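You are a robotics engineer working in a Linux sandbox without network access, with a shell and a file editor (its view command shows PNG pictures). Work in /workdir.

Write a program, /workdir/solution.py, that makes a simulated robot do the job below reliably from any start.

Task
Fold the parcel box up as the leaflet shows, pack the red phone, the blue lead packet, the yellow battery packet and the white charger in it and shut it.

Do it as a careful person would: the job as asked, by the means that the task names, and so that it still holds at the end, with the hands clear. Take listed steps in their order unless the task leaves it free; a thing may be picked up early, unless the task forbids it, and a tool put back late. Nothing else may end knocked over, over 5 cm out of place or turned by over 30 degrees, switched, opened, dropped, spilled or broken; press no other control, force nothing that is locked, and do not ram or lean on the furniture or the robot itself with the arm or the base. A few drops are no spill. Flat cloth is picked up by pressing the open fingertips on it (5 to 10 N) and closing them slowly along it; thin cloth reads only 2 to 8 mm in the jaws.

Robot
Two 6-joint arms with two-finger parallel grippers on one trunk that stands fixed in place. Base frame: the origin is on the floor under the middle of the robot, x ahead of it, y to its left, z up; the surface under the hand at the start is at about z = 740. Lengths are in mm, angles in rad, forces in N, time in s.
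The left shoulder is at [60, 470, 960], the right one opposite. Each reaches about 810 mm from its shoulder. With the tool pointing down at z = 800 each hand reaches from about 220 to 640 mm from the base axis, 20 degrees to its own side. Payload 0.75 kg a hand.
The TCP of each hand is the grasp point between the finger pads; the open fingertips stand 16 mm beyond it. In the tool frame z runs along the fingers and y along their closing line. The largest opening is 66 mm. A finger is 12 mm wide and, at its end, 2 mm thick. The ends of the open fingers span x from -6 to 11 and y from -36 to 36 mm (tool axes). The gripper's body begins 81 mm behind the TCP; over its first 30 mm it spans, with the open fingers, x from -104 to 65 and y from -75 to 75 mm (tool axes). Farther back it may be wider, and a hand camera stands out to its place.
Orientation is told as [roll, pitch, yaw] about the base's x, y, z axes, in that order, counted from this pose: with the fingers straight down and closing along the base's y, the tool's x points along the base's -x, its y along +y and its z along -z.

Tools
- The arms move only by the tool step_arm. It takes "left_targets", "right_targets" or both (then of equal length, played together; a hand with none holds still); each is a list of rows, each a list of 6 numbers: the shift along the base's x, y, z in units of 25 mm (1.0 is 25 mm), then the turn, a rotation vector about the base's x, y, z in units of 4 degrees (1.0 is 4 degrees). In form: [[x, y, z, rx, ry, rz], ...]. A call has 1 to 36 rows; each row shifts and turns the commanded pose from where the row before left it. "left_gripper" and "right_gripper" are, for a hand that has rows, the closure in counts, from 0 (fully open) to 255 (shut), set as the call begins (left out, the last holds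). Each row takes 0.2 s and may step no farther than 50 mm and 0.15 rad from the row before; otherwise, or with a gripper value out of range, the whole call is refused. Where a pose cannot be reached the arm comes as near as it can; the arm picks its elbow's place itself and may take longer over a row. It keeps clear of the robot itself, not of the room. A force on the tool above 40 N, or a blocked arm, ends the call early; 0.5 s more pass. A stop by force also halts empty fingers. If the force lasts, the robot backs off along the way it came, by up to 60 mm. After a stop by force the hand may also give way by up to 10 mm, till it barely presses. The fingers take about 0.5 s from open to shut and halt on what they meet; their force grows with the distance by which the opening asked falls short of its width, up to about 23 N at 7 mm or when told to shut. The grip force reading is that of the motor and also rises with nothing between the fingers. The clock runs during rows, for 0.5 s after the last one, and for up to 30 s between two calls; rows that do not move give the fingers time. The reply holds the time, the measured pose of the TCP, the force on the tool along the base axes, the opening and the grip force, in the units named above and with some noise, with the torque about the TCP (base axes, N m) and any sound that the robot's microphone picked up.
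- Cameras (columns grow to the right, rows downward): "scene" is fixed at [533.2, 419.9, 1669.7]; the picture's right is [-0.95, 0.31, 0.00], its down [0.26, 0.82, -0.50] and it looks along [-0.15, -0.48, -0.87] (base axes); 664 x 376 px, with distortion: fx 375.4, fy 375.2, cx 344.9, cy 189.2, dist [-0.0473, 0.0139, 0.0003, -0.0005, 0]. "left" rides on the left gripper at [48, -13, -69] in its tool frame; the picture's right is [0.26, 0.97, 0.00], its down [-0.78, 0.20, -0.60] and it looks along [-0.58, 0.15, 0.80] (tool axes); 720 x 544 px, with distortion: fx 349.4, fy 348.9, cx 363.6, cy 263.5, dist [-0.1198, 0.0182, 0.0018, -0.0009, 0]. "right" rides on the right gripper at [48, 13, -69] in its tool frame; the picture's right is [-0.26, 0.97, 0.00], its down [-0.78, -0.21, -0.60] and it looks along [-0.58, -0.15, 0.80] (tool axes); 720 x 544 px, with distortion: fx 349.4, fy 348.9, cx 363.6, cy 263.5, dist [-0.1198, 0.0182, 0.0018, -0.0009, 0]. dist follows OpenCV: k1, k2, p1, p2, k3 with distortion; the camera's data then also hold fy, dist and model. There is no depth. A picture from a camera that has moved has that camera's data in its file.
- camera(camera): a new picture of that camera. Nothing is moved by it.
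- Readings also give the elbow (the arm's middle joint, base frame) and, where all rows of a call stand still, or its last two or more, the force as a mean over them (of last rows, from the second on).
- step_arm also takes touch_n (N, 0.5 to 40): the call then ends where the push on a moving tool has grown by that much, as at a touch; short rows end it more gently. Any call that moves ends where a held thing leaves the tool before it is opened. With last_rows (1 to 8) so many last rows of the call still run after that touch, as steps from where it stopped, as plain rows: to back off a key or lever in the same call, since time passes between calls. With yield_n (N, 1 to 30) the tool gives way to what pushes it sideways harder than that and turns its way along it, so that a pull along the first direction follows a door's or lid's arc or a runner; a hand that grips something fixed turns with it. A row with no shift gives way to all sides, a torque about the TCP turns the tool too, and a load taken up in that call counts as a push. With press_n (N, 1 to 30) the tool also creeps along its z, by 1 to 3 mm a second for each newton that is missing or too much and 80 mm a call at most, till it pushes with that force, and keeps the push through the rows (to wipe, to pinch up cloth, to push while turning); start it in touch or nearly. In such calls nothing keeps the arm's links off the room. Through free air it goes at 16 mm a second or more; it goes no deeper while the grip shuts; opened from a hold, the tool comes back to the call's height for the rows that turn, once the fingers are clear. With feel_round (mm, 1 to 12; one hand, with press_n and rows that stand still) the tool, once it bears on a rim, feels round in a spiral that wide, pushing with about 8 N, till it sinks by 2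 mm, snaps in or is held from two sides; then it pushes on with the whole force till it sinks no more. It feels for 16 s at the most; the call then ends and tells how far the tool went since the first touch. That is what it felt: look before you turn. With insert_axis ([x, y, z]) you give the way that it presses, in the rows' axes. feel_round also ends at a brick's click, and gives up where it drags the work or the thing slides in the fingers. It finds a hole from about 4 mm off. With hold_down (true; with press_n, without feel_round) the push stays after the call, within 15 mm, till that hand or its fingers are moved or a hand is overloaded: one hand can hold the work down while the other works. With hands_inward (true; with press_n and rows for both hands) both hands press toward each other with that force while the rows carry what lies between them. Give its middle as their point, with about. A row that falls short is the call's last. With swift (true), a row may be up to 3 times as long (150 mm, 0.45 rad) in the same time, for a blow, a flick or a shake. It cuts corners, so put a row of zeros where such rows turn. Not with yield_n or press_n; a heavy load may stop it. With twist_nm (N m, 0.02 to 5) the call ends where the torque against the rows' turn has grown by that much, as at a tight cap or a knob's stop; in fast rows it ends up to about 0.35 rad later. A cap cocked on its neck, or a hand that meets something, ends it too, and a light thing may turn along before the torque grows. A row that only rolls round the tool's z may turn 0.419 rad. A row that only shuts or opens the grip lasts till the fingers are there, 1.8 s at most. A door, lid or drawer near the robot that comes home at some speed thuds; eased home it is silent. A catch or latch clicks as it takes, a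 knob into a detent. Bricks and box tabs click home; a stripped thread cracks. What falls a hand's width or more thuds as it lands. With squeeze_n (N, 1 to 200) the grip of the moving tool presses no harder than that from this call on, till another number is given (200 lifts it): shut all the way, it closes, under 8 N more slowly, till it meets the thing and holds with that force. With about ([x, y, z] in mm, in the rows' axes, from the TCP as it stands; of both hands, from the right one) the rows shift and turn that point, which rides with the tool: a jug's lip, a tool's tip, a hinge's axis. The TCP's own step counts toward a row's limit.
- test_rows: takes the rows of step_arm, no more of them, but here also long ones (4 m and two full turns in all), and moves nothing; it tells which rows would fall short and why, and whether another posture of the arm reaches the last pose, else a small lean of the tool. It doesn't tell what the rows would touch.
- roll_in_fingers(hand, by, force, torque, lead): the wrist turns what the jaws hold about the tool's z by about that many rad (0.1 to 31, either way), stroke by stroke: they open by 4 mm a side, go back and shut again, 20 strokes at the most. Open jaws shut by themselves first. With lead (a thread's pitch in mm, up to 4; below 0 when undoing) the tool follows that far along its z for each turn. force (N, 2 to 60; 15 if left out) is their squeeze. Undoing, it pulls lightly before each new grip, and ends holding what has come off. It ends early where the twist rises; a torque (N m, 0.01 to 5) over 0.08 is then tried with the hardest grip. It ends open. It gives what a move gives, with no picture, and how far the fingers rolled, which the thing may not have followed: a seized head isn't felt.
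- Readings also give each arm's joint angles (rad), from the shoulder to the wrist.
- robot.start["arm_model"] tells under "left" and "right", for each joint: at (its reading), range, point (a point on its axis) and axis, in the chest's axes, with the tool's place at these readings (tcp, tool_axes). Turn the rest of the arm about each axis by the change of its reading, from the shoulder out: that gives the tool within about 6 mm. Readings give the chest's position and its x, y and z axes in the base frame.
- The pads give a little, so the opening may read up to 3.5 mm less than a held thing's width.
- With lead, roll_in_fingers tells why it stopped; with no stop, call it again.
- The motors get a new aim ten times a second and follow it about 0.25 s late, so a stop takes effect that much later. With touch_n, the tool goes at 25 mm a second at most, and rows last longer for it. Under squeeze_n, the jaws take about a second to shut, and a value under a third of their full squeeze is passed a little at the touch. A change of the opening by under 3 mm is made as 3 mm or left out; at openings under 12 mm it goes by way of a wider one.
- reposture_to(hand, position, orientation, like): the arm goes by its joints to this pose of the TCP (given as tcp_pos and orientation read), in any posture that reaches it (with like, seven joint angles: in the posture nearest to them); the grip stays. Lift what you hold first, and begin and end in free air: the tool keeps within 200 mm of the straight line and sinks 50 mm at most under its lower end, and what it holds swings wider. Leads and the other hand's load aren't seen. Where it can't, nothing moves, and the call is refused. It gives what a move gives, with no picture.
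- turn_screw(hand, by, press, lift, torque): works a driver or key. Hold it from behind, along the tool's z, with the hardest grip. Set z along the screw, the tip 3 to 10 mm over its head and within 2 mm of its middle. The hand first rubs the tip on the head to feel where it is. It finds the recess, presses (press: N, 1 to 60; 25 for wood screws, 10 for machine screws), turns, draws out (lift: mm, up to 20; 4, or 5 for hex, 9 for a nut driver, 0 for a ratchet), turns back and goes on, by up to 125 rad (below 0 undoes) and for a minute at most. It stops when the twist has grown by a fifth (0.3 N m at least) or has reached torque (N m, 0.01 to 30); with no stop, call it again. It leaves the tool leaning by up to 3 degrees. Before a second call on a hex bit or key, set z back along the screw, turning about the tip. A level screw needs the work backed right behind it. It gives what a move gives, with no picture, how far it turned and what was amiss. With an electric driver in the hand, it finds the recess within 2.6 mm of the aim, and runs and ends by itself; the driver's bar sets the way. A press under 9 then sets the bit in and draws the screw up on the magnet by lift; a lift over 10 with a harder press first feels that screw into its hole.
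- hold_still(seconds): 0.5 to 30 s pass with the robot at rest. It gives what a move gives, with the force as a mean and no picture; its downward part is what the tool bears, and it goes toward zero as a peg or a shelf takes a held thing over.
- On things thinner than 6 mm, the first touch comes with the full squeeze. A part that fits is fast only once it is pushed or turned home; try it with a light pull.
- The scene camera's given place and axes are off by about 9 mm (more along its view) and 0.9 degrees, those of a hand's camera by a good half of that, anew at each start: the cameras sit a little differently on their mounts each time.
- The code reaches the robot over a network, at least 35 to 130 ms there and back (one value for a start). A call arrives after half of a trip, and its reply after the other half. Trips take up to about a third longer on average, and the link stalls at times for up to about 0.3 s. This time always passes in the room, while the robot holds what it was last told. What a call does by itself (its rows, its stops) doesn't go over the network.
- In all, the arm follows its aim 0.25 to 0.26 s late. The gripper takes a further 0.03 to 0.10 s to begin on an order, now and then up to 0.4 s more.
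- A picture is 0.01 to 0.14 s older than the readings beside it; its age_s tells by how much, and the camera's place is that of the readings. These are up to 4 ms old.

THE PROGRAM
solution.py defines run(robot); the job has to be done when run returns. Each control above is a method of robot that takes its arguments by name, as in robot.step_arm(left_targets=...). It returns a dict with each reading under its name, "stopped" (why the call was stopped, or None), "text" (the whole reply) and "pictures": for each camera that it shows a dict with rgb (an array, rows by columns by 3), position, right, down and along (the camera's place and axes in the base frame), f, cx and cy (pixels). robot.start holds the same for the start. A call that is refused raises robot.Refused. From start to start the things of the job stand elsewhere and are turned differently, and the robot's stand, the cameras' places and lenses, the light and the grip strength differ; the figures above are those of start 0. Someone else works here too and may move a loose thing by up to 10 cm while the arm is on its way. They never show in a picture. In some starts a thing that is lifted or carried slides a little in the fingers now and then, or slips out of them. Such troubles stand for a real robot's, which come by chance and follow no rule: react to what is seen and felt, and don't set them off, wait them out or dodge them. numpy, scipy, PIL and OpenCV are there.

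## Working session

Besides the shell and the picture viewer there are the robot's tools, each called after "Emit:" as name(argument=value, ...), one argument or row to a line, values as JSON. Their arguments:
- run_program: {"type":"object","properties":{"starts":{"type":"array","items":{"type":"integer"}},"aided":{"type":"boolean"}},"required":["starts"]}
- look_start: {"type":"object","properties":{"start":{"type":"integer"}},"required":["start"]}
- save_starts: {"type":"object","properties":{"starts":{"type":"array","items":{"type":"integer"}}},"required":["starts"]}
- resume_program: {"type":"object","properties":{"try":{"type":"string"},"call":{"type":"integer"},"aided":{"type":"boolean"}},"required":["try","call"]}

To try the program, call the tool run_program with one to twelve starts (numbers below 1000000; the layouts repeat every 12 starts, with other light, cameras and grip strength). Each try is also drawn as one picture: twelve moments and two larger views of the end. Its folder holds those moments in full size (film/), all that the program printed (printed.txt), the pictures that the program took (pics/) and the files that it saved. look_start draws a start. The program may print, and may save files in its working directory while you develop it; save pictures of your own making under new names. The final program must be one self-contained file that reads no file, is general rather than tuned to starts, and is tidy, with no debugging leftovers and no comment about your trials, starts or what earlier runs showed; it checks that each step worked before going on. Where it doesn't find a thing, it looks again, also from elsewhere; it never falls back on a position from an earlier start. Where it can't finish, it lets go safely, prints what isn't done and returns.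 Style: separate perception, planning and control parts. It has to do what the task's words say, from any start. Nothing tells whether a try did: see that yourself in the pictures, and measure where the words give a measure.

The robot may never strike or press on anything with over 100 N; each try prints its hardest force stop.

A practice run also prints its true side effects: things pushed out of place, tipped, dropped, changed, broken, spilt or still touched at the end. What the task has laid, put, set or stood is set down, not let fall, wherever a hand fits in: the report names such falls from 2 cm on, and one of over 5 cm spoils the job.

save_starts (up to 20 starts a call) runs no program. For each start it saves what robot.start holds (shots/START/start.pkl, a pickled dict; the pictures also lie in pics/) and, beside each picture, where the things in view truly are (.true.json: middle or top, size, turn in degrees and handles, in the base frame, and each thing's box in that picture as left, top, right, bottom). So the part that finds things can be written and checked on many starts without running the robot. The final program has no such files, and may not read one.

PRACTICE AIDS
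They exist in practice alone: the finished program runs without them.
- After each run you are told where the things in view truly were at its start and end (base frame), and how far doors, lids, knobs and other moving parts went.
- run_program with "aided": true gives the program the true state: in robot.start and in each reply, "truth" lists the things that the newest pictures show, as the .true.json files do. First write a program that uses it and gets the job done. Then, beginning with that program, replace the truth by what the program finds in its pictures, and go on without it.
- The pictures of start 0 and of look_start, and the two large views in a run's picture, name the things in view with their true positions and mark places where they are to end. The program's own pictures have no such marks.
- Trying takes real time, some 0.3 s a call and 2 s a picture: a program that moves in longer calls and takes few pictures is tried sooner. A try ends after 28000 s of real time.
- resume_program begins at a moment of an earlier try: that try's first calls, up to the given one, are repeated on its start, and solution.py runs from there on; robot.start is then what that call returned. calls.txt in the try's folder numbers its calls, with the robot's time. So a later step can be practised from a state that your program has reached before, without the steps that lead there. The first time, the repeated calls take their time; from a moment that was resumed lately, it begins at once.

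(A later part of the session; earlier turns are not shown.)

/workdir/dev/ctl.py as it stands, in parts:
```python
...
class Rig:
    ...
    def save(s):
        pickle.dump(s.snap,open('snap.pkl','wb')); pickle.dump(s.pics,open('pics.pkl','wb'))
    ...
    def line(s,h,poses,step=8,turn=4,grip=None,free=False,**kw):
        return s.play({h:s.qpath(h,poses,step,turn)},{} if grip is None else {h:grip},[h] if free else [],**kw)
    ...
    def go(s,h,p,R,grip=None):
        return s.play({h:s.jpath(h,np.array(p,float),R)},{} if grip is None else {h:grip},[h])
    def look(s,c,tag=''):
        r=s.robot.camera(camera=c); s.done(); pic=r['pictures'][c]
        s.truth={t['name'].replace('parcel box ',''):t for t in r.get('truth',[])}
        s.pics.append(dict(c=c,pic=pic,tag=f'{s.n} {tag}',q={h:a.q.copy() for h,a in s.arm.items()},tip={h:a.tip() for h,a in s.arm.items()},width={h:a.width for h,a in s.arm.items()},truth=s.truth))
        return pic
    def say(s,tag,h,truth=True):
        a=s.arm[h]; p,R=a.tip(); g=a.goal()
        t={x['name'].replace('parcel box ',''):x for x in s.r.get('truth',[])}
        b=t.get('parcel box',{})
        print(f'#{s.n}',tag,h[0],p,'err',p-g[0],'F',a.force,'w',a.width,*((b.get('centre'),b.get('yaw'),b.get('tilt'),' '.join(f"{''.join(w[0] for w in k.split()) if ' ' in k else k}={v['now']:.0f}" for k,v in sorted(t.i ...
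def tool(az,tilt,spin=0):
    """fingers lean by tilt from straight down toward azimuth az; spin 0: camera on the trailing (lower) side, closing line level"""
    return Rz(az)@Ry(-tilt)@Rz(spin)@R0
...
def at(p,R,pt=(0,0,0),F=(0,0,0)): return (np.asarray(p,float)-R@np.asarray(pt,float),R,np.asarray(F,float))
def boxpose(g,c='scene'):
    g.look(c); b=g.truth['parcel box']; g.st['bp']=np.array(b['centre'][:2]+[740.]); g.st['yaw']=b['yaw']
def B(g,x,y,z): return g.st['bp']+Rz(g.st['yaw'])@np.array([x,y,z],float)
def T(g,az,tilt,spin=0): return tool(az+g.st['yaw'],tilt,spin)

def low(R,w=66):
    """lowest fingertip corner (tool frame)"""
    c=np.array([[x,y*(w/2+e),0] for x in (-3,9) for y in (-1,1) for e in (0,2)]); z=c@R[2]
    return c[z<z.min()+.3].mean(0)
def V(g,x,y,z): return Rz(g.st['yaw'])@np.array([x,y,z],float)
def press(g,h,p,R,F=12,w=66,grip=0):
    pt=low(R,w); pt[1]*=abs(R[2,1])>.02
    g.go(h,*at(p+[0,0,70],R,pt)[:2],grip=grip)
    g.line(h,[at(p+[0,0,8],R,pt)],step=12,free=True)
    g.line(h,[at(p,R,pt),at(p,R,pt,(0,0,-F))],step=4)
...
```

```bash
cd /workdir; cat solution.py; cat dev/kin.py; cat dev/cam.py; cat dev/flatfit.py; cat dev/sheet.py
```

```text
import sys; sys.path.insert(0,'/workdir/dev')
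from ctl import *
def run(robot):
    g=Rig(robot); cal7(g)
    try:
        g.st['bp']=np.array([374,-13,740.]); g.st['yaw']=-173
        press(g,'right',B(g,0,50,2.6),T(g,-90,10)); g.say('press','right')
        drag(g,'right',(430,-70),-180); g.say('drag','right')
        rise(g,'right'); g.go('right',[350,-250,900],tool(60,10)); boxpose(g,'right'); g.say('up','right')
        press(g,'left',B(g,0,-40,2.6),T(g,100,35),F=15); boxpose(g,'right'); g.say('hold','left')
        for sx in (1,):
            R=Rz(g.st['yaw'])@Ry(8*sx)@tool(-90,25); pt=low(R); pt[1]=33*np.sign(pt[1])
            P=lambda r,th,dz=0:B(g,sx*(101.5+r*np.cos(np.radians(th))),25,1.3+r*np.sin(np.radians(th))+dz)
            U=lambda f,th:V(g,-sx*f*np.cos(np.radians(th)),0,-f*np.sin(np.radians(th)))
            g.go('right',*at(P(64,0,40),R,pt)[:2]); g.line('right',[at(P(64,0,8),R,pt)],free=True); g.say('above','right')
            g.line('right',[at(P(64,0,-1.3),R,pt),at(P(64,0,-1.3),R,pt,(0,0,-3))],step=3); g.say('table','right')
            g.line('right',[at(P(55,0,-1.3),R,pt,U(3,0)+[0,0,-3]),at(P(55,0,-1.3),R,pt,U(6,0)+[0,0,-2])],step=3); g.look('right'); g.say('edge','right')
            for th in (10,20,30,40,50,60,70):
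                g.line('right',[at(P(55,th),R,pt,U(4,th))],step=4); g.say(f'arc{th}','right')
            g.look('right')
            g.line('right',[at(P(70,70),R,pt),at(P(75,40),R,pt),at(P(72,0,4),R,pt)],step=8); g.look('right'); g.say(f'rel','right')
            for top in (100,120,135,150):
                g.line('right',[at(P(40,0,6),R,pt)]+[at(P(40,th,0)+V(g,sx*1.3*np.sin(np.radians(th)),0,-1.3*np.cos(np.radians(th))),R,pt) for th in range(20,top+1,5)],step=8); g.say(f'fold{top}','right')
                if top==135: g.look('right')
                g.line('right',[at(P(40,th),R,pt) for th in range(top,19,-10)]+[at(P(60,0,6),R,pt)],step=8); g.say(f'rel','right')
        g.look('left'); g.look('scene')
    finally: g.save()
import numpy as np
from scipy.spatial.transform import Rotation as Rot
R0=np.diag([-1.,1,-1])
SIDE={'left':-1.,'right':1.}
SH={'left':np.array([60,470,960.]),'right':np.array([60,-470,960.])}
LO=np.array([-3.054,-1.815,0.035,-3.054,-1.8326,-3.054]); HI=np.array([3.054,1.2217,3.1067,3.054,2.199,3.054])
def rx(a): c,s=np.cos(a),np.sin(a); return np.array([[1,0,0],[0,c,-s],[0,s,c]])
def ry(a): c,s=np.cos(a),np.sin(a); return np.array([[c,0,s],[0,1,0],[-s,0,c]])
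def rz(a): c,s=np.cos(a),np.sin(a); return np.array([[c,-s,0],[s,c,0],[0,0,1]])
Rx=lambda a:rx(np.radians(a)); Ry=lambda a:ry(np.radians(a)); Rz=lambda a:rz(np.radians(a))
def rv(R): return Rot.from_matrix(R).as_rotvec()
def rm(v): return Rot.from_rotvec(v).as_matrix()
def fk(h,q,full=False):
    s=SIDE[h]; p=SH[h].copy(); pts=[];axs=[]
    R=np.eye(3)
    for a,ax,off in zip(q,'zyyzyz',([0,0,0],[59.5,0,300],[0,0,200],[0,0,100],[0,0,104.8],[0,0,95])):
        pts.append(p); 
        if ax=='z': axs.append(s*R[:,2]); R=R@rz(s*a)
        else: axs.append(R[:,1]); R=R@ry(a)
        p=p+R@np.array(off,float)
    if full: return p,R,np.array(pts),np.array(axs)
    return p,R
def jac(h,q):
    p,R,pts,axs=fk(h,q,True)
    return np.vstack([np.cross(axs,p-pts).T,axs.T])
def ik(h,p,R,near=None):
    s=SIDE[h]; w=p-199.8*R[:,2]-SH[h]
    a0=np.arctan2(w[1],w[0]); r=np.hypot(w[0],w[1]); L1=np.hypot(59.5,300); b=np.arctan2(59.5,300); d=np.hypot(r,w[2])
    c=(d*d-L1*L1-9e4)/(2*L1*300)
    if abs(c)>1: return None
    e=np.arccos(c)
    q1=np.arctan2(r,w[2])-np.arctan2(300*np.sin(e),L1+300*np.cos(e))-b
    q2=e+b
    M=(rz(a0)@ry(q1+q2)).T@R
    q4=np.arccos(np.clip(M[2,2],-1,1)); a3=np.arctan2(M[1,2],M[0,2]); a5=np.arctan2(M[2,1],-M[2,0])
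    q=np.array([s*a0,q1,q2,s*a3,q4,s*a5])
    if near is not None:
        wr=lambda a:(a+np.pi)%(2*np.pi)-np.pi
        o=q.copy(); o[3]=wr(q[3]+np.pi); o[4]=-q[4]; o[5]=wr(q[5]+np.pi)
        if np.abs(o-near)[3:].sum()<np.abs(q-near)[3:].sum(): q=o
    return q
def pose(r,h):
    return np.array(r[h+'_tcp_pos']), Rot.from_euler('xyz',r[h+'_orientation']).as_matrix()@R0
def qread(r,h): return np.array(r[h+'_joint angles'])[[0,1,3,4,5,6]]
def ok(q,m=0.05): return q is not None and np.all(q>LO+m) and np.all(q<HI-m)
import numpy as np, cv2
from kin import *
def camT(pic):
    R=np.array([pic['right'],pic['down'],pic['along']],float).T
    u,_,vt=np.linalg.svd(R)
    return np.array(pic['position'],float),u@vt
def proj(pic,P,pos=None,R=None):
    if pos is None: pos,R=camT(pic)
    X=(np.asarray(P,float)-pos)@R
    z=np.maximum(X[...,2],1e-3); x=X[...,0]/z; y=X[...,1]/z
    k1,k2,p1,p2,k3=pic['dist']; r2=np.minimum(x*x+y*y,4.0); d=1+r2*(k1+r2*(k2+r2*k3))
    u=(x*d+2*p1*x*y+p2*(r2+2*x*x))*pic['f']+pic['cx']; v=(y*d+p1*(r2+2*y*y)+2*p2*x*y)*pic['fy']+pic['cy']
    return np.stack([u,v],-1),X[...,2]
def rays(pic,uv):
    K=np.array([[pic['f'],0,pic['cx']],[0,pic['fy'],pic['cy']],[0,0,1]])
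    n=cv2.undistortPointsIter(np.asarray(uv,float).reshape(-1,1,2),K,np.array(pic['dist'],float),None,None,(3,30,1e-6)).reshape(-1,2)
    return np.c_[n,np.ones(len(n))]
def rectify(pic,pos,R,xs,ys,z=743,bp=np.zeros(3),bR=np.eye(3)):
    X,Y=np.meshgrid(xs,ys); P=np.stack([X,Y,np.full_like(X,z)],-1)@bR.T+bp
    uv,d=proj(pic,P,pos,R); uv[d<10]=-1
    return cv2.remap(pic['rgb'],uv[...,0].astype('f4'),uv[...,1].astype('f4'),cv2.INTER_LINEAR)
import numpy as np, cv2
from cam import *
from scipy.ndimage import map_coordinates, gaussian_filter1d
TH=2.6
HALF=[(0,-196.2),(39,-196.2),(41,-199),(69,-199),(71,-196.2),(96.7,-196.2),(96.7,-137),None,(105,-137.5),(144,-137.5),(154.7,-118),(154.7,-78.3),(156.6,-78.3),(156.6,78.3),(154.7,78.3),(154.7,118),(144,137.5),(105,137.5),None,(98,143),(108,144.5),(117,150.5),(126.5,161),(136.5,177.5),(145.5,197),(145.5,266.5),(98,283.5),None,(94,291),(82,339),(0,339)]
def segs(half=None):
    half=half or HALF
    S=[(a,b) for a,b in zip(half[:-1],half[1:]) if a and b]
    return np.array(S+[((-b[0],b[1]),(-a[0],a[1])) for a,b in S],float)
LINES=[((103.9,-84),(103.9,-134)),((103.9,84),(103.9,134)),((41,-76.2),(69,-76.2))]
CREASE=[((101.5,-70),(101.5,70)),((0,-81.7),(30,-81.7)),((0,81.6),(95,81.6)),((0,136.8),(90,136.8)),((0,290.5),(85,290.5)),((98,150),(98,280)),((110,78.3),(150,78.3)),((110,-78.3),(150,-78.3))]
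def mirror(Ls): return np.array(list(Ls)+[((-b[0],b[1]),(-a[0],a[1])) for a,b in Ls],float)
def sample(S,step=5):
    P=[];T=[];I=[]
    for i,(a,b) in enumerate(S):
        L=np.linalg.norm(b-a); n=int(L/step)
        if L<4: continue
        n=max(n,1)
        for t in (np.arange(n)+.5)/n: P.append(a+(b-a)*t); T.append((b-a)/L); I.append(i)
    return np.array(P),np.array(T),np.array(I)
def feats(pic):
    im=cv2.GaussianBlur(pic['rgb'].astype('f4'),(0,0),0.8)
    s=im.sum(2)+10
    c=(im[...,0]-im[...,2])/s
    dark=cv2.morphologyEx((s<190).astype('u1'),cv2.MORPH_OPEN,np.ones((11,11)))
    bad=cv2.dilate(dark,np.ones((7,7)))
    return c,np.log(s),bad
def fit(pic,pos,R,F,ranges=(30,20,12,8,5,4),lines=True):
    c,lg,bad=F; H,W=c.shape
    P,T,I=sample(segs()); N=np.c_[T[:,1],-T[:,0]]
    PL,TL,IL=sample(mirror(LINES)); PC,TC,IC=sample(mirror(CREASE),8)
    for rg in ranges:
        z=np.where(((pos[:2]-P)*N).sum(1)>0,0,TH)
        P3=np.r_[np.c_[P,z],np.c_[PL,np.full(len(PL),TH*.5)],np.c_[PC,np.full(len(PC),TH)]]; T3=np.c_[np.r_[T,TL,TC],np.zeros(len(P3))]
        kind=np.r_[np.zeros(len(P)),np.ones(len(PL)),np.full(len(PC),2)]; ids=np.r_[I,IL+100,IC+200]
        uv,d=proj(pic,P3,pos,R); t=proj(pic,P3+T3*.5,pos,R)[0]-uv; t/=np.linalg.norm(t,axis=1)[:,None]+1e-9
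        n=np.c_[t[:,1],-t[:,0]]; o=proj(pic,P3+np.c_[T3[:,1],-T3[:,0],T3[:,2]]*.5,pos,R)[0]-uv; sc=(o*n).sum(1)*2; n*=np.sign(sc)[:,None]; sc=np.abs(sc)
        okk=(d>30)&(uv[:,0]>3)&(uv[:,0]<W-4)&(uv[:,1]>3)&(uv[:,1]<H-4)
        if rg>8: okk&=kind<2
        s=np.arange(-rg-3,rg+4)
        pts=uv[:,None]+s[None,:,None]*n[:,None]
        g=lambda im:sum(map_coordinates(im,[pts[...,1]+k*t[:,None,1],pts[...,0]+k*t[:,None,0]],order=1,mode='nearest') for k in(-2,0,2))/3
        pc=g(c); pl=g(lg); pb=g(bad.astype('f4'))>0
        e=-gaussian_filter1d(pc,1.0,axis=1,order=1)/0.012
        e1=gaussian_filter1d(pl,1.5,axis=1,order=2)/0.02; e2=gaussian_filter1d(pl,2.5,axis=1,order=2)/0.002
        e=np.where(kind[:,None]==0,e,np.where(kind[:,None]==1,e1,e2)); e[pb]=0; e[:,:3]=0; e[:,-3:]=0
        k=np.argmax(e*np.exp(-.5*(s/rg)**2),1); k=np.clip(k,1,len(s)-2); ii=np.arange(len(k))
        a,b,cc=e[ii,k-1],e[ii,k],e[ii,k+1]
        off=s[k]+np.clip(.5*(a-cc)/np.minimum(a-2*b+cc,-1e-6),-1,1)
        okk&=(b>1)&~pb[:,len(s)//2]
        tgt=uv+off[:,None]*n
        for it in range(4):
            f=lambda x:((proj(pic,P3[okk],pos+x[:3],rm(x[3:])@R)[0]-tgt[okk])*n[okk]).sum(1)
            r0=f(np.zeros(6)); J=np.array([(f(np.eye(6)[j]*h)-r0)/h for j,h in enumerate([.01]*3+[1e-4]*3)]).T
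            w=1/(1+(r0/(rg*.2))**2)*np.where(kind[okk]==2,.3,1)
            Hh=J.T@(J*w[:,None]); x=-np.linalg.solve(Hh+np.diag([1e-2]*3+[1e3]*3),J.T@(w*r0))
            pos=pos+x[:3]; R=rm(x[3:])@R
    return pos,R,dict(res=-r0/sc[okk],px=r0,ids=ids[okk],sc=sc[okk],uv=uv[okk],tgt=tgt[okk],cov=np.linalg.inv(Hh+1e-6*np.eye(6)))
import sys,pickle,cv2,numpy as np,glob
run=sorted(glob.glob('/workdir/runs/%s*'%sys.argv[1]))[-1] if sys.argv[1]!='last' else sorted(glob.glob('/workdir/runs/*'))[-1]
P=pickle.load(open(run+'/pics.pkl','rb')); cols=int(sys.argv[2]) if len(sys.argv)>2 else 3
if len(sys.argv)>3: P=[P[int(i)] for i in sys.argv[3].split(',')] if ',' in sys.argv[3] else P[slice(*[int(x) if x else None for x in sys.argv[3].split(':')])]
W=1440//cols; H=W*544//720; ims=[]
for e in P:
    im=e['pic']['rgb'][:,:,::-1]
    if e['c']!='scene': im=im[::-1,::-1]
    k=min(W/im.shape[1],H/im.shape[0]); im=cv2.resize(im,None,fx=k,fy=k,interpolation=cv2.INTER_AREA); o=np.zeros((H,W,3),'u1'); o[:im.shape[0],:im.shape[1]]=im[:H,:W]
    cv2.putText(o,e['c'][0]+e['tag'],(3,15),0,.55,(0,255,255),1,cv2.LINE_AA); ims.append(o)
while len(ims)%cols: ims.append(np.zeros((H,W,3),'u1'))
cv2.imwrite('/workdir/w/a.png',np.vstack([np.hstack(ims[i:i+cols]) for i in range(0,len(ims),cols)]))
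```

View /workdir/start0/pics/000_scene.png

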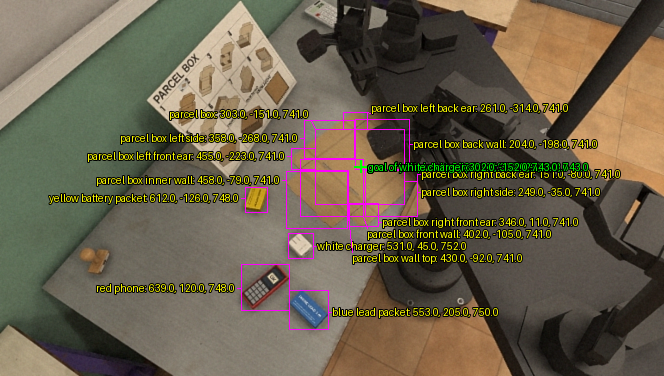

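```bash
cd /workdir; cat runs/009_start7/printed.txt; ls runs/009_start7 runs/009_start7/film; python3 -c "
import json;d=json.load(open('shots/7/pics/000_scene.true.json')) if __import__('os').path.exists('shots/7/pics/000_scene.true.json') else None
print(json.dumps(d)[:5000])"; ls shots/7 shots/7/pics
```

```text
#3 press r [378.4 -55.5 742.9] err [-0.6 -1.7 -1.3] F [ 3.3  3.4 16.5] w 65.8 [375.0, -12.0, 741.0] -173.0 0 
#4 drag r [ 430.6 -113.7  743.4] err [ 0.6 -2.6 -0.8] F [9.6 5.1 4.3] w 66.0 [417.0, -56.0, 741.0] -175.0 0 
#7 up r [ 350.7 -248.8  900.6] err [0.7 1.2 0.6] F [ 5.7  4.7 -0.7] w 66.0 [417.0, -56.0, 741.0] -175.0 0 
#11 hold l [414.6 -24.6 747.9] err [-0.8 -1.3  0.2] F [ 7.6 -9.1 16.8] w 66.0 [417.0, -56.0, 741.0] -175.0 0 
#13 above r [283.4 -85.9 754.6] err [-2.2 -1.5 -3.1] F [1.1 0.3 2.8] w 66.0 [417.0, -56.0, 741.0] -175.0 0 
#14 table r [282.8 -85.8 747.1] err [-2.9 -1.4 -1.3] F [-1.1 -3.9 10.2] w 66.0 [417.0, -56.0, 741.0] -175.0 0 
#16 edge r [297.9 -85.3 748. ] err [ 3.3 -1.7 -0.4] F [-7.7 -3.7  1.3] w 66.0 [417.0, -55.0, 741.0] -175.0 0 
#17 arc10 r [300.2 -84.5 759.6] err [ 4.8 -0.9  0.4] F [-1.2 -0.5 -3.9] w 66.0 [417.0, -55.0, 741.0] -175.0 0 
#18 arc20 r [303.8 -85.  768.9] err [ 5.9 -1.6  0.5] F [-2.4 -1.7 -4.9] w 66.0 [417.0, -55.0, 741.0] -175.0 0 
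#19 arc30 r [306.5 -84.9 776.5] err [ 4.6 -1.9 -0.7] F [-1.1 -1.4 -4.5] w 66.0 [417.0, -55.0, 741.0] -175.0 0 
#20 arc40 r [310.9 -85.5 783.4] err [ 3.5 -3.  -1.6] F [-1.9 -0.8 -5.2] w 66.0 [417.0, -55.0, 741.0] -175.0 0 
#21 arc50 r [316.5 -84.9 789.4] err [ 2.3 -3.  -2.4] F [-2.  -1.  -5.4] w 66.0 [417.0, -55.0, 741.0] -175.0 0 
#22 arc60 r [324.1 -84.4 794.7] err [ 2.1 -3.2 -2.6] F [-1.5 -1.  -5.6] w 66.0 [417.0, -55.0, 741.0] -175.0 0 
#23 arc70 r [330.9 -83.7 797.2] err [ 0.3 -3.2 -4.2] F [-5.6 -5.5  1. ] w 66.0 [417.0, -55.0, 741.0] -175.0 0 
#26 rel r [276.7 -85.9 752.1] err [-0.9 -0.8 -1.5] F [2.  1.6 3.4] w 66.0 [417.0, -55.0, 741.0] -175.0 0 
#27 fold100 r [354.1 -79.8 786.8] err [-0.9 -1.5 -2.5] F [-5.9 -6.4  1.7] w 66.0 [416.0, -55.0, 741.0] -175.0 0 
#28 rel r [289.7 -83.9 755.5] err [ 0.1  0.2 -0.2] F [ 4.8  5.3 -4.2] w 66.0 [416.0, -55.0, 741.0] -175.0 0 
#29 fold120 r [367.5 -78.5 783.2] err [-0.6 -1.3 -1.7] F [-6.  -5.5  1.6] w 66.0 [416.0, -55.0, 741.0] -175.0 0 
#30 rel r [290.2 -84.2 755. ] err [ 0.6 -0.2 -0.7] F [ 4.5  5.2 -4.2] w 66.0 [416.0, -55.0, 741.0] -175.0 0 
#31 fold135 r [375.  -77.2 776.9] err [-1.6 -0.8 -2. ] F [-5.9 -5.1  1.5] w 66.0 [416.0, -55.0, 741.0] -175.0 0 
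#33 rel r [289.2 -83.6 754.7] err [-0.4  0.5 -1. ] F [1.5 2.7 0.9] w 66.0 [416.0, -55.0, 741.0] -175.0 0 
#34 fold150 r [382.1 -75.8 768.6] err [-1.1  0.  -2.2] F [-4.6 -3.9  2.8] w 66.0 [416.0, -54.0, 741.0] -175.0 0 
#35 rel r [290.1 -83.3 755.6] err [ 0.5  0.8 -0. ] F [ 4.   5.9 -4.7] w 66.0 [416.0, -54.0, 741.0] -175.0 0 
runs/009_start7:
calls.txt
film
film.png
pics
pics.pkl
printed.txt
snap.pkl
solution.py

runs/009_start7/film:
00_0s.png
01_6s.png
02_12s.png
03_20s.png
04_26s.png
05_32s.png
06_47s.png
07_56s.png
08_65s.png
09_76s.png
10_80s.png
11_80s.png
{"time_s": 0.0, "things": [{"name": "parcel box", "centre": [374.0, -13.0, 741.0], "size": [203.0, 163.0, 3.0], "yaw": -173.0, "tilt": 0, "foot_top_z": [740.0, 743.0], "box": [330, 196, 387, 226]}, {"name": "red phone", "centre": [289.0, 369.0, 748.0], "size": [49.0, 112.0, 17.0], "yaw": -99.0, "tilt": 0, "foot_top_z": [740.0, 757.0], "box": [292, 173, 316, 184]}, {"name": "parcel box inside", "top": [375.0, -14.0, 743.0], "size": [176.0, 126.0], "yaw": -173.0}, {"name": "blue lead packet", "centre": [414.0, 263.0, 750.0], "size": [42.0, 85.0, 20.0], "yaw": 144.0, "tilt": 0, "foot_top_z": [740.0, 760.0], "box": [330, 175, 340, 187]}, {"name": "yellow battery packet", "centre": [570.0, 366.0, 748.0], "size": [44.0, 66.0, 16.0], "yaw": 21.0, "tilt": 0, "foot_top_z": [740.0, 756.0]}, {"name": "white charger", "centre": [302.0, 276.0, 752.0], "size": [40.0, 52.0, 24.0], "yaw": 53.0, "tilt": 0, "foot_top_z": [740.0, 764.0], "box": [309, 181, 320, 190]}, {"name": "parcel box right side", "centre": [246.0, -28.0, 741.0], "moves": "turns", "axis": [-0.12, 0.99, 0.0], "pivot": [274.0, -25.0, 741.0], "now": 0.0, "shut_open": [90.0, 0.0], "box": [326, 211, 345, 232]}, {"name": "parcel box right front ear", "centre": [233.0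, 79.0, 741.0], "handles": [[235.0, 102.0, 741.0]], "moves": "turns", "axis": [0.99, 0.12, 0.0], "pivot": [236.0, 50.0, 741.0], "now": -0.0, "shut_open": [90.0, 0.0], "box": [320, 206, 329, 214]}, {"name": "parcel box front wall", "centre": [361.0, 96.0, 741.0], "moves": "turns", "axis": [0.99, 0.12, 0.0], "pivot": [365.0, 68.0, 741.0], "now": -0.0, "shut_open": [90.0, 0.0], "box": [323, 192, 364, 211]}, {"name": "parcel box wall top", "centre": [358.0, 127.0, 741.0], "moves": "turns", "axis": [0.99, 0.12, 0.0], "pivot": [358.0, 123.0, 741.0], "now": -0.0, "shut_open": [90.0, 0.0]}, {"name": "parcel box right back ear", "centre": [259.0, -135.0, 741.0], "handles": [[266.0, -157.0, 741.0]], "moves": "turns", "axis": [-0.99, -0.12, 0.0], "pivot": [255.0, -106.0, 741.0], "now": 0.0, "shut_open": [90.0, 0.0]}, {"name": "parcel box inner wall", "centre": [354.0, 157.0, 741.0], "handles": [[352.0, 176.0, 741.0]], "moves": "turns", "axis": [0.99, 0.12, 0.0], "pivot": [357.0, 130.0, 741.0], "now": -0.0, "shut_open": [90.0, 0.0], "box": [317, 188, 343, 205]}, {"name": "parcel box back wall", "centre": [387.0, -121.0, 741.0], "moves": "turns", "axis": [-0.99, -0.12, 0.0], "pivot": [384.0, -94.0, 741.0], "now": -0.0, "shut_open": [90.0, 0.0], "box": [357, 212, 395, 235]}, {"name": "parcel box left side", "centre": [503.0, 3.0, 741.0], "moves": "turns", "axis": [0.12, -0.99, 0.0], "pivot": [475.0, 0.0, 741.0], "now": 0.0, "shut_open": [90.0, 0.0], "box": [365, 193, 395, 211]}, {"name": "parcel box left front ear", "centre": [490.0, 110.0, 741.0], "handles": [[476.0, 131.0, 741.0]], "moves": "turns", "axis": [0.99, 0.12, 0.0], "pivot": [494.0, 81.0, 741.0], "now": -0.0, "shut_open": [90.0, 0.0], "box": [357, 188, 373, 197]}, {"name": "parcel box right lid wing", "centre": [283.0, -242.0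, 741.0], "handles": [[267.0, -257.0, 741.0]], "moves": "turns", "axis": [-0.12, 0.99, 0.0], "pivot": [304.0, -236.0, 741.0], "now": 0.0, "shut_open": [90.0, 0.0], "box": [360, 235, 383, 254]}]}
shots/7:
pics
start.pkl

shots/7/pics:
000_left.json
000_left.png
000_left.true.json
000_right.json
000_right.png
000_right.true.json
000_scene.json
000_scene.png
000_scene.true.json
```

```bash
cd /workdir; cat > solution.py <<'E'
import sys; sys.path.insert(0,'/workdir/dev')
from ctl import *
def run(robot):
    g=Rig(robot,('009_start7',11))
    try:
        for sx in (1,):
            R=Rz(g.st['yaw'])@Ry(8*sx)@tool(-90,10); pt=low(R); pt[1]=33*np.sign(pt[1])
            P=lambda r,th,dz=0:B(g,sx*(101.5+r*np.cos(np.radians(th))),25,1.3+r*np.sin(np.radians(th))+dz)
            U=lambda f,th:V(g,-sx*f*np.cos(np.radians(th)),0,-f*np.sin(np.radians(th)))
            g.go('right',*at(P(64,0,40),R,pt)[:2]); g.line('right',[at(P(64,0,8),R,pt)],free=True)
            g.line('right',[at(P(64,0,-1.3),R,pt),at(P(64,0,-1.3),R,pt,(0,0,-5))],step=3); g.say('table','right')
            for f in (4,8,12):
                g.line('right',[at(P(55,0,-1.3),R,pt,U(f,0)+[0,0,-5])],step=3); g.say('edge','right')
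            g.look('right')
            for th in (10,20,40,60):
                g.line('right',[at(P(55,t),R,pt,U(7,t)) for t in (th-5,th)],step=4); g.say(f'arc{th}','right')
            g.look('right')
            g.line('right',[at(P(70,60),R,pt),at(P(75,40),R,pt),at(P(72,0,4),R,pt)],step=8); g.look('right'); g.say(f'rel','right')
            for top in (90,110,130,150):
                g.line('right',[at(P(52,0,6),R,pt)]+[at(P(np.interp(th,[20,70],[55,42]),th,0)+V(g,sx*1.3*np.sin(np.radians(th)),0,-1.3*np.cos(np.radians(th))),R,pt) for th in range(20,top+1,10)],step=8); g.say(f'fold{top}','right')
                if top==130: g.look('right')
                g.line('right',[at(P(42,th),R,pt) for th in range(top,39,-10)]+[at(P(65,0,6),R,pt)],step=8); g.say(f'rel','right')
        g.look('left'); g.look('scene')
    finally: g.save()
E
```

```text
(no output)
```

Emit:
resume_program(
  try="009_start7",
  call=11,
  aided=true,
)

```text
start 7: the program ran to its end; ended at 72 s after 25 calls; force stops 0; side effects: px box is still touched; picture: runs/010_start7/film.png
truly, at the start (base frame, mm): parcel box middle [374.0, -13.0, 741.0], turned -173.0 degrees; red phone middle [289.0, 369.0, 748.0], turned -99.0 degrees; parcel box inside top [375.0, -14.0, 743.0], turned -173.0 degrees; blue lead packet middle [414.0, 263.0, 750.0], turned 144.0 degrees; yellow battery packet middle [570.0, 366.0, 748.0], turned 21.0 degrees; white charger middle [302.0, 276.0, 752.0], turned 53.0 degrees; parcel box right side middle [246.0, -28.0, 741.0], turned to 0.0 degrees (shut 90.0, open 0.0); parcel box right front ear middle [233.0, 79.0, 741.0], turned to -0.0 degrees (shut 90.0, open 0.0); parcel box front wall middle [361.0, 96.0, 741.0],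 turned to -0.0 degrees (shut 90.0, open 0.0); parcel box wall top middle [358.0, 127.0, 741.0], turned to -0.0 degrees (shut 90.0, open 0.0); parcel box right back ear middle [259.0, -135.0, 741.0], turned to 0.0 degrees (shut 90.0, open 0.0); parcel box inner wall middle [354.0, 157.0, 741.0], turned to -0.0 degrees (shut 90.0, open 0.0); parcel box back wall middle [387.0, -121.0, 741.0], turned to -0.0 degrees (shut 90.0, open 0.0); parcel box left side middle [503.0, 3.0, 741.0], turned to 0.0 degrees (shut 90.0, open 0.0); parcel box left front ear middle [490.0, 110.0, 741.0], turned to -0.0 degrees (shut 90.0, open 0.0); parcel box right lid wing middle [283.0, -242.0, 741.0], turned to 0.0 degrees (shut 90.0, open 0.0)
truly, at the end (base frame, mm): parcel box middle [418.0, -54.0, 741.0], turned -174.0 degrees; red phone middle [289.0, 369.0, 748.0], turned -99.0 degrees; parcel box inside top [418.0, -55.0, 743.0], turned -174.0 degrees; blue lead packet middle [414.0, 263.0, 750.0], turned 144.0 degrees; white charger middle [302.0, 276.0, 752.0], turned 53.0 degrees; parcel box right side middle [290.0, -66.0, 742.0], turned to 0.5 degrees (shut 90.0, open 0.0); parcel box front wall middle [407.0, 55.0, 742.0], turned to 0.1 degrees (shut 90.0, open 0.0); parcel box right back ear middle [300.0, -173.0, 742.0], turned to 0.1 degrees (shut 90.0, open 0.0); parcel box wall top middle [404.0, 86.0, 742.0], turned to -0.0 degrees (shut 90.0, open 0.0); parcel box inner wall middle [401.0, 116.0, 742.0], turned to -0.0 degrees (shut 90.0, open 0.0); parcel box left side middle [547.0, -41.0, 742.0], turned to 0.1 degrees (shut 90.0, open 0.0); parcel box right front ear middle [279.0, 41.0, 742.0], turned to 0.0 degrees (shut 90.0, open 0.0); parcel box back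 wall middle [429.0, -163.0, 741.0], turned to 0.0 degrees (shut 90.0, open 0.0); parcel box left front ear middle [536.0, 66.0, 742.0], turned to 0.0 degrees (shut 90.0, open 0.0); parcel box right lid wing middle [322.0, -281.0, 742.0], turned to 0.0 degrees (shut 90.0, open 0.0); parcel box left back ear middle [557.0, -148.0, 742.0], turned to 0.1 degrees (shut 90.0, open 0.0)
truly, parts that move: parcel box right side turns from 90 (shut) to 0 (open) degrees: 0 at the start, 0 to 0.5 on the way, 0.5 at the end; parcel box right front ear turns from 90 (shut) to 0 (open) degrees: -0 at the start, -0 to -0 on the way, 0 at the end; parcel box front wall turns from 90 (shut) to 0 (open) degrees: -0 at the start, -0 to 0.1 on the way, 0.1 at the end; parcel box wall top turns from 90 (shut) to 0 (open) degrees: -0 at the start, -0 to -0 on the way, -0 at the end; parcel box right back ear turns from 90 (shut) to 0 (open) degrees: 0 at the start, 0 to 0.1 on the way, 0.1 at the end; parcel box inner wall turns from 90 (shut) to 0 (open) degrees: -0 at the start, -0 to -0 on the way, -0 at the end; parcel box back wall turns from 90 (shut) to 0 (open) degrees: -0 at the start, -0 to -0 on the way, 0 at the end; parcel box left side turns from 90 (shut) to 0 (open) degrees: 0 at the start, 0 to 0.1 on the way, 0.1 at the end
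#14 table r [283.6 -85.  744. ] err [-2.3 -1.3 -2.1] F [ 1.   0.6 12.3] w 65.8 [416.0, -56.0, 741.0] -175.0 0 
#15 edge r [289.1 -83.6 743.7] err [-5.7 -0.7 -2.4] F [-9.4 -6.9  4. ] w 66.0 [416.0, -55.0, 741.0] -175.0 0 
#16 edge r [298.5 -85.  744.9] err [ 3.7 -2.1 -1.2] F [-8.5 -6.2  2.6] w 66.0 [417.0, -55.0, 741.0] -175.0 0 
#17 edge r [300.5 -85.1 745.2] err [ 5.7 -2.2 -1. ] F [-10.2  -2.   -0.6] w 66.0 [418.0, -54.0, 741.0] -174.0 0 
#19 arc10 r [303.7 -82.1 759.5] err [8.  0.7 2.5] F [-0.3  0.1 -3.7] w 66.0 [418.0, -54.0, 741.0] -174.0 0 
#20 arc20 r [307.2 -83.9 768.7] err [ 9.1 -1.3  2.5] F [-0.1 -0.3 -6. ] w 66.0 [418.0, -54.0, 741.0] -174.0 0 
#21 arc40 r [313.4 -85.1 780.8] err [ 5.7 -3.3 -2. ] F [-2.1 -2.1 -4.1] w 66.0 [418.0, -54.0, 741.0] -174.0 0 
#22 arc60 r [325.  -83.9 791.8] err [ 2.7 -3.4 -3.3] F [-2.9 -3.3 -2.3] w 66.0 [418.0, -54.0, 741.0] -174.0 0 
#25 rel r [276.9 -86.4 749.5] err [-1. -2. -2.] F [1.5 2.4 3.1] w 66.0 [418.0, -54.0, 741.0] -174.0 0 
#26 fold90 r [346.9 -78.9 787.9] err [-1.4 -0.7 -1.6] F [-5.2 -7.   1.9] w 66.0 [418.0, -54.0, 741.0] -174.0 0 
#27 rel r [283.4 -85.6 750.6] err [-1.5 -1.8 -2.8] F [1.5 2.3 2.9] w 66.0 [418.0, -54.0, 741.0] -174.0 0 
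#28 fold110 r [362.2 -76.9 785.8] err [-0.5  0.1 -1.6] F [-5.8 -7.4  1.8] w 66.0 [418.0, -54.0, 741.0] -174.0 0 
#29 rel r [284.  -85.8 750.5] err [-0.9 -2.  -2.9] F [2.2 2.  3.9] w 66.0 [418.0, -54.0, 741.0] -174.0 0 
#30 fold130 r [375.  -76.  778.6] err [-0.5 -0.2 -1.8] F [-5.9 -7.5  1.3] w 66.0 [418.0, -54.0, 741.0] -174.0 0 
#32 rel r [283.9 -85.2 750.3] err [-1.  -1.4 -3.1] F [1.9 2.4 3. ] w 66.0 [418.0, -54.0, 741.0] -174.0 0 
#33 fold150 r [384.4 -75.3 767.8] err [-0.9 -0.3 -1.8] F [-6.4 -6.5  1.5] w 66.0 [418.0, -54.0, 741.0] -174.0 0 
#34 rel r [284.  -84.8 749.5] err [-0.9 -1.  -3.9] F [1.8 3.4 3.1] w 66.0 [418.0, -54.0, 741.0] -174.0 0
```

```bash
cd /workdir; python3 dev/sheet.py last 2 0:2
```

```text
(no output)
```

View /workdir/w/a.png

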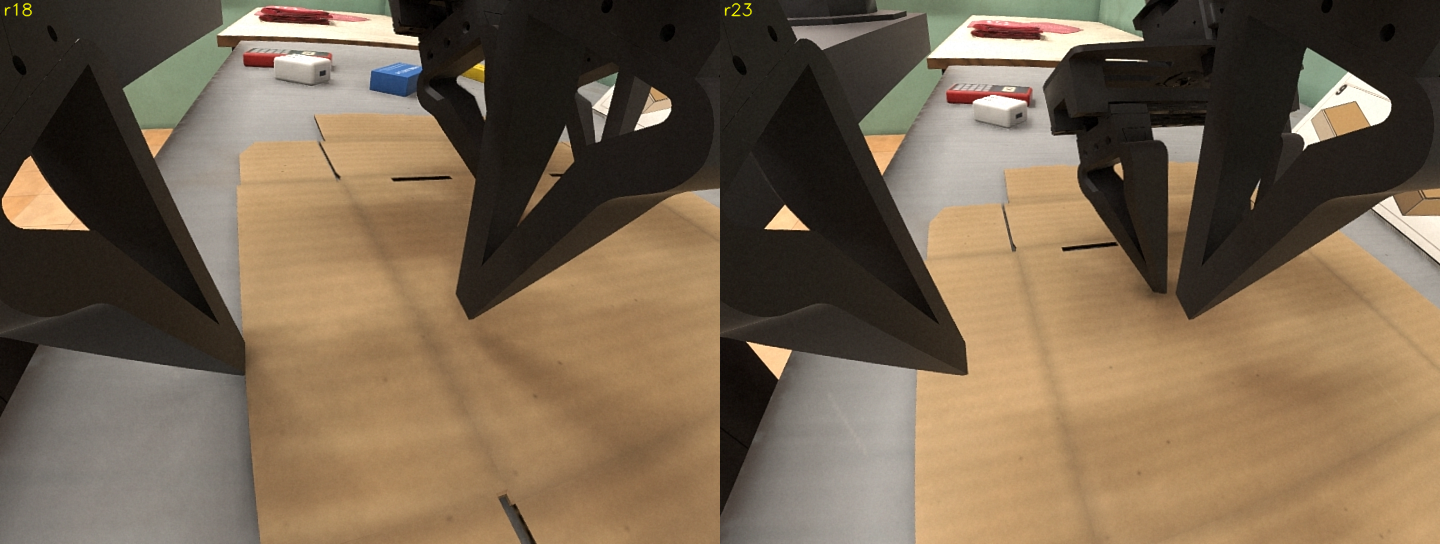

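```bash
cd /workdir; cat > solution.py <<'E'
import sys; sys.path.insert(0,'/workdir/dev')
from ctl import *
def run(robot):
    g=Rig(robot,('009_start7',8))
    try:
        press(g,'left',B(g,-45,0,2.6),T(g,100,40),F=18); boxpose(g,'right'); g.say('hold','left')
        for sx in (1,):
            R=Rz(g.st['yaw'])@Ry(8*sx)@tool(-90,20); pt=low(R); pt[1]=35*np.sign(pt[1])
            P=lambda r,th,dz=0:B(g,sx*(101.5+r*np.cos(np.radians(th))),10,1.3+r*np.sin(np.radians(th))+dz)
            U=lambda f,th:V(g,-sx*f*np.cos(np.radians(th)),0,-f*np.sin(np.radians(th)))
            g.go('right',*at(P(64,0,40),R,pt)[:2]); g.line('right',[at(P(64,0,8),R,pt)],free=True)
            g.line('right',[at(P(64,0,-1.3),R,pt),at(P(64,0,-1.3),R,pt,(0,0,-5))],step=3); g.say('table','right')
            for f in (5,10):
                g.line('right',[at(P(55,0,-1.3),R,pt,U(f,0)+[0,0,-5])],step=3); g.say('edge','right')
            for th in (0,5,10,20,40,60):
                g.line('right',[at(P(55,t),R,pt,U(12,t)) for t in (max(th-5,0),th)],step=4); g.say(f'arc{th}','right')
            g.look('right')
            g.line('right',[at(P(70,60),R,pt),at(P(75,40),R,pt),at(P(72,0,4),R,pt)],step=8); g.look('right'); g.say(f'rel','right')
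            for top in (90,110,130,150):
                g.line('right',[at(P(52,0,6),R,pt)]+[at(P(np.interp(th,[20,70],[55,42]),th,0)+V(g,sx*1.3*np.sin(np.radians(th)),0,-1.3*np.cos(np.radians(th))),R,pt) for th in range(20,top+1,10)],step=8); g.say(f'fold{top}','right')
                if top==130: g.look('right')
                g.line('right',[at(P(42,th),R,pt) for th in range(top,39,-10)]+[at(P(65,0,6),R,pt)],step=8); g.say(f'rel','right')
        g.look('left'); g.look('scene')
    finally: g.save()
E
```

```text
(no output)
```

Emit:
resume_program(
  try="009_start7",
  call=8,
  aided=true,
)

```text
start 7: the program ran to its end; ended at 75 s after 29 calls; force stops 0; side effects: px box is still touched; picture: runs/011_start7/film.png
truly, at the start (base frame, mm): parcel box middle [374.0, -13.0, 741.0], turned -173.0 degrees; red phone middle [289.0, 369.0, 748.0], turned -99.0 degrees; parcel box inside top [375.0, -14.0, 743.0], turned -173.0 degrees; blue lead packet middle [414.0, 263.0, 750.0], turned 144.0 degrees; yellow battery packet middle [570.0, 366.0, 748.0], turned 21.0 degrees; white charger middle [302.0, 276.0, 752.0], turned 53.0 degrees; parcel box right side middle [246.0, -28.0, 741.0], turned to 0.0 degrees (shut 90.0, open 0.0); parcel box right front ear middle [233.0, 79.0, 741.0], turned to -0.0 degrees (shut 90.0, open 0.0); parcel box front wall middle [361.0, 96.0, 741.0], turned to -0.0 degrees (shut 90.0, open 0.0); parcel box wall top middle [358.0, 127.0, 741.0], turned to -0.0 degrees (shut 90.0, open 0.0); parcel box right back ear middle [259.0, -135.0, 741.0], turned to 0.0 degrees (shut 90.0, open 0.0); parcel box inner wall middle [354.0, 157.0, 741.0], turned to -0.0 degrees (shut 90.0, open 0.0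); parcel box back wall middle [387.0, -121.0, 741.0], turned to -0.0 degrees (shut 90.0, open 0.0); parcel box left side middle [503.0, 3.0, 741.0], turned to 0.0 degrees (shut 90.0, open 0.0); parcel box left front ear middle [490.0, 110.0, 741.0], turned to -0.0 degrees (shut 90.0, open 0.0); parcel box right lid wing middle [283.0, -242.0, 741.0], turned to 0.0 degrees (shut 90.0, open 0.0)
truly, at the end (base frame, mm): parcel box middle [419.0, -52.0, 741.0], turned -174.0 degrees; red phone middle [289.0, 369.0, 748.0], turned -99.0 degrees; parcel box inside top [419.0, -54.0, 743.0], turned -174.0 degrees; blue lead packet middle [414.0, 263.0, 750.0], turned 144.0 degrees; yellow battery packet middle [570.0, 366.0, 748.0], turned 21.0 degrees; white charger middle [302.0, 276.0, 752.0], turned 53.0 degrees; parcel box right side middle [290.0, -65.0, 742.0], turned to 0.0 degrees (shut 90.0, open 0.0); parcel box left side middle [547.0, -40.0, 742.0], turned to 0.1 degrees (shut 90.0, open 0.0); parcel box right back ear middle [301.0, -172.0, 742.0], turned to 0.1 degrees (shut 90.0, open 0.0); parcel box back wall middle [429.0, -161.0, 741.0], turned to 0.0 degrees (shut 90.0, open 0.0); parcel box front wall middle [408.0, 56.0, 742.0], turned to 0.0 degrees (shut 90.0, open 0.0); parcel box right front ear middle [280.0, 42.0, 742.0], turned to -0.0 degrees (shut 90.0, open 0.0); parcel box left back ear middle [557.0, -147.0, 742.0], turned to 0.1 degrees (shut 90.0, open 0.0); parcel box left front ear middle [537.0, 67.0, 742.0], turned to -0.0 degrees (shut 90.0, open 0.0); parcel box wall top middle [405.0, 87.0, 742.0], turned to -0.0 degrees (shut 90.0, open 0.0); parcel box inner wall middle [402.0, 117.0, 742.0], turned to -0.0 degrees (shut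 90.0, open 0.0)
truly, parts that move: parcel box right side turns from 90 (shut) to 0 (open) degrees: 0 at the start, 0 to 11.4 on the way, 0 at the end; parcel box right front ear turns from 90 (shut) to 0 (open) degrees: -0 at the start, -0 to -0 on the way, -0 at the end; parcel box front wall turns from 90 (shut) to 0 (open) degrees: -0 at the start, -0 to -0 on the way, 0 at the end; parcel box wall top turns from 90 (shut) to 0 (open) degrees: -0 at the start, -0 to -0 on the way, -0 at the end; parcel box right back ear turns from 90 (shut) to 0 (open) degrees: 0 at the start, 0 to 0.1 on the way, 0.1 at the end; parcel box inner wall turns from 90 (shut) to 0 (open) degrees: -0 at the start, -0 to -0 on the way, -0 at the end; parcel box back wall turns from 90 (shut) to 0 (open) degrees: -0 at the start, -0 to 0.1 on the way, 0 at the end; parcel box left side turns from 90 (shut) to 0 (open) degrees: 0 at the start, 0 to 0.1 on the way, 0.1 at the end
#12 hold l [464.6 -57.3 748.3] err [ 1.   1.5 -0.1] F [ 6.7 -8.4 18.3] w 65.9 [416.0, -55.0, 741.0] -175.0 0 
#15 table r [282.7 -69.7 745.7] err [-2.7 -1.8 -2.2] F [3.1 2.8 9.2] w 65.8 [416.0, -55.0, 741.0] -175.0 0 
#16 edge r [289.1 -68.5 745.5] err [-5.3 -1.3 -2.4] F [-14.3  -9.4  15.6] w 66.0 [416.0, -55.0, 741.0] -175.0 0 
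#17 edge r [296.9 -69.9 746.1] err [ 2.6 -2.7 -1.8] F [-11.8  -3.1   1.3] w 66.0 [417.0, -55.0, 741.0] -175.0 0 
#18 arc0 r [298.1 -68.8 747.5] err [ 3.8 -1.6 -1.8] F [-12.9  -0.7  -5.7] w 66.0 [418.0, -54.0, 741.0] -175.0 0 rs=2
#19 arc5 r [299.4 -68.4 751.9] err [ 4.9 -1.2 -2.1] F [-9.5  3.1 -6.4] w 66.0 [419.0, -53.0, 741.0] -175.0 0 rs=6
#20 arc10 r [300.3 -68.8 756.7] err [ 5.1 -1.7 -2. ] F [-10.7   0.8  -6.7] w 66.0 [419.0, -53.0, 741.0] -175.0 0 rs=11
#21 arc20 r [315.3 -72.2 769.8] err [17.7 -5.3  1.7] F [-1.9 -1.3 -4.4] w 66.0 [419.0, -53.0, 741.0] -174.0 0 
#22 arc40 r [319.2 -74.1 781.2] err [12.1 -8.1 -3.4] F [-2.  -1.8 -4.9] w 66.0 [419.0, -53.0, 741.0] -174.0 0 
#23 arc60 r [328.9 -73.2 790.8] err [ 7.2 -8.4 -6. ] F [-4.4 -3.  -2. ] w 66.0 [419.0, -53.0, 741.0] -174.0 0 
#26 rel r [276.8 -70.2 751.4] err [-0.6 -1.5 -1.9] F [1.  2.7 2.8] w 66.0 [419.0, -53.0, 741.0] -174.0 0 
#27 fold90 r [347.8 -63.5 789.9] err [ 0.  -1.  -1.3] F [-5.5 -6.7  1.5] w 66.0 [419.0, -53.0, 741.0] -174.0 0 
#28 rel r [283.9 -69.7 753.3] err [-0.5 -1.6 -1.9] F [2.4 1.2 3.3] w 66.0 [419.0, -53.0, 741.0] -174.0 0 
#29 fold110 r [361.8 -61.6 788.6] err [-0.4 -0.4 -0.5] F [-6.1 -6.9  0.6] w 66.0 [419.0, -53.0, 741.0] -174.0 0 
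#30 rel r [283.4 -69.3 753.5] err [-0.9 -1.2 -1.7] F [1.1 2.  2.9] w 66.0 [419.0, -53.0, 741.0] -174.0 0 
#31 fold130 r [374.1 -60.7 781.6] err [-0.9 -0.5 -0.6] F [-7.2 -6.3  1.6] w 66.0 [419.0, -53.0, 741.0] -174.0 0 
#33 rel r [283.7 -70.2 753.6] err [-0.7 -2.1 -1.6] F [1.1 3.5 2.7] w 66.0 [419.0, -53.0, 741.0] -174.0 0 
#34 fold150 r [384.  -59.4 771.3] err [-0.7 -0.1 -0.1] F [-6.4 -6.5  1.9] w 66.0 [419.0, -52.0, 741.0] -174.0 0 
#35 rel r [283.  -69.7 753.9] err [-1.4 -1.7 -1.3] F [1.2 2.1 2.5] w 66.0 [419.0, -52.0, 741.0] -174.0 0
```

```bash
cd /workdir; cat runs/007_start7/printed.txt | cut -c1-200; echo; cat runs/008_start7/printed.txt | cut -c1-200; cat runs/008_start7/solution.py
```

```text
#1 a r [377.4 -42.4 797.4] err [-0.3  0.3 -2.6] F [ 6.8  7.9 -2.6] w 66.0 [374.0, -13.0, 741.0] -173.0 0 {}
#2 z10 r [377.9 -45.2 746.7] err [ 0.2 -2.4 -3.3] F [-0.5 -0.5  1.8] w 66.0 [374.0, -13.0, 741.0] -173.0 0 {}
#3 z3 r [377.8 -44.6 745.3] err [ 0.1 -1.8  2.3] F [-5.3 -8.4  9.6] w 66.0 [374.0, -12.0, 741.0] -173.0 0 {}
#4 z-5 r [380.6 -40.9 745.2] err [ 3.   1.9 10.2] F [ -7.4 -10.1  15.9] w 66.0 [377.0, -8.0, 741.0] -173.0 0 {}
#5 z-15 r [383.9 -36.  745.7] err [ 6.2  6.8 20.7] F [ -8.4 -11.5  23.7] w 66.0 [381.0, -3.0, 741.0] -174.0 0 {}
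#6 z-25 r [386.6 -32.9 746.1] err [ 8.9  9.9 31.1] F [-11.9 -16.4  32.6] w 66.0 [383.0, 0.0, 741.0] -174.0 0 {'front wall': 0.7}
#8 drag r [391.2 -82.3 747.1] err [ 6.3 20.  32.1] F [ 5.  12.  14.5] w 66.0 [386.0, -44.0, 741.0] -172.0 0 {}
#9 a l [356.  144.  816.2] err [-3.5 -0.1 -2.5] F [ 1.9 -0.8  1.9] w 66.0 [386.0, -45.0, 741.0] -172.0 0 {}
#10 a l [360.9 142.4 780.4] err [ 1.4 -1.6  1.8] F [-3.7  2.   5.3] w 66.0 [386.0, -46.0, 741.0] -172.0 0 {}
#11 a l [361.1 143.2 767.6] err [ 1.5 -0.9  5. ] F [-8.2  8.6 15.5] w 65.3 [386.0, -46.0, 741.0] -172.0 0 {}
#13 y-198 l [368.  135.8 767.7] err [6.8 3.6 5. ] F [-3.9  6.2  9.2] w 65.4 [387.0, -47.0, 741.0] -172.0 0 {}
#14 y-192 l [371.4 132.6 767.4] err [9.3 6.4 4.7] F [-4.1 13.4 13.9] w 65.5 [389.0, -50.0, 741.0] -173.0 0 {}
#15 y-186 l [374.9 128.7 767.6] err [12.   8.4  5. ] F [-5.8 19.1 15.7] w 65.7 [392.0, -54.0, 741.0] -174.0 0 {}
#16 y-180 l [377.8 127.  767.4] err [14.1 12.6  4.7] F [-5.6 21.3 17.5] w 65.8 [393.0, -56.0, 741.0] -174.0 0 {}
#18 z0 l [374.  125.9 767.6] err [10.3 11.5 -1.1] F [ 5.7 10.2 -2.7] w 66.0 [393.0, -56.0, 741.0] -174.0 0 {}
#19 z6 l [365.9 124.8 768.3] err [ 2.1 10.4 -6.3] F [ 2.5  7.8 -7.5] w 66.0 [393.0, -56.0, 741.0] -174.0 0 {}
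#20 z12 l [365.5 124.4 773.6] err [ 1.8 10.1 -7.1] F [ 3.8  8.3 -7.7] w 66.0 [393.0, -56.0, 741.0] -174.0 0 {'inner wall': 1.6, 'wall top': 1.7, 'front wall': 0.9}
#21 z20 l [366.2 123.3 782.6] err [ 2.4  8.9 -6.1] F [ 3.9  6.3 -6.5] w 66.0 [393.0, -56.0, 741.0] -174.0 0 {'inner wall': 4.3, 'wall top': 4.5, 'front wall': 2.8}

#25 y-175 l [378.8 104.1 809.1] err [2.  6.  0.5] F [-5.9 11.9 -0.4] w 66.0 [398.0, -60.0, 741.0] -176.0 0 {'inner wall': 31.9, 'wall top': 15.3}
#26 y-160 l [381.   83.1 820.7] err [ 2.7 -0.1  7. ] F [-5.4  8.3  8.3] w 65.3 [398.0, -61.0, 741.0] -176.0 0 {'inner wall': 62.9, 'wall top': 11.6}
#27 y-140 l [382.7  64.4 808.8] err [2.2 1.1 0.1] F [-4.3  4.9  3.3] w 66.0 [398.0, -60.0, 741.0] -176.0 0 {'inner wall': 30.6, 'wall top': 1.0}
#28 y-110 l [385.1  34.9 803.5] err [ 1.5  1.4 -0.1] F [-4.9  3.6  4. ] w 66.0 [398.0, -60.0, 741.0] -176.0 0 {'wall top': 1.0, 'inner wall': 30.6}
#29 y-84 l [386.9   9.4 799.2] err [0.5 1.8 0.5] F [-4.5  4.8  3.2] w 66.0 [398.0, -60.0, 741.0] -176.0 0 {'wall top': 1.0, 'inner wall': 30.6}
#32 rel l [374.3 124.8 797.9] err [ 0.1  1.9 -0.8] F [ 4.9 -3.5 -6. ] w 66.0 [398.0, -60.0, 741.0] -176.0 0 {'inner wall': 29.7, 'wall top': 0.9}
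#34 rel l [373.8 125.4 798.6] err [-0.4  2.5 -0.1] F [ 3.6 -1.8 -6.3] w 66.0 [398.0, -60.0, 741.0] -176.0 0 {'inner wall': 29.7, 'wall top': 0.9}
import sys; sys.path.insert(0,'/workdir/dev')
from ctl import *
def run(robot):
    g=Rig(robot,('007_start7',23))
    try:
        boxpose(g,'right')
        R=T(g,90,55,90); pt=(0,-35*np.sign(R[2,1]),0)
        for y,z in ((-175,40),(-160,45),(-140,40),(-110,35),(-84,30)):
            g.line('left',[at(B(g,0,y,z),R,pt)],step=5); g.say(f'y{y}','left')
        g.look('left'); g.look('right')
        g.line('left',[at(B(g,0,-200,30),R,pt)],step=10); g.say(f'rel','left'); g.look('right')
        g.line('left',[g.arm['left'].goal()]*25); g.say(f'rel','left')
    finally: g.save()
```

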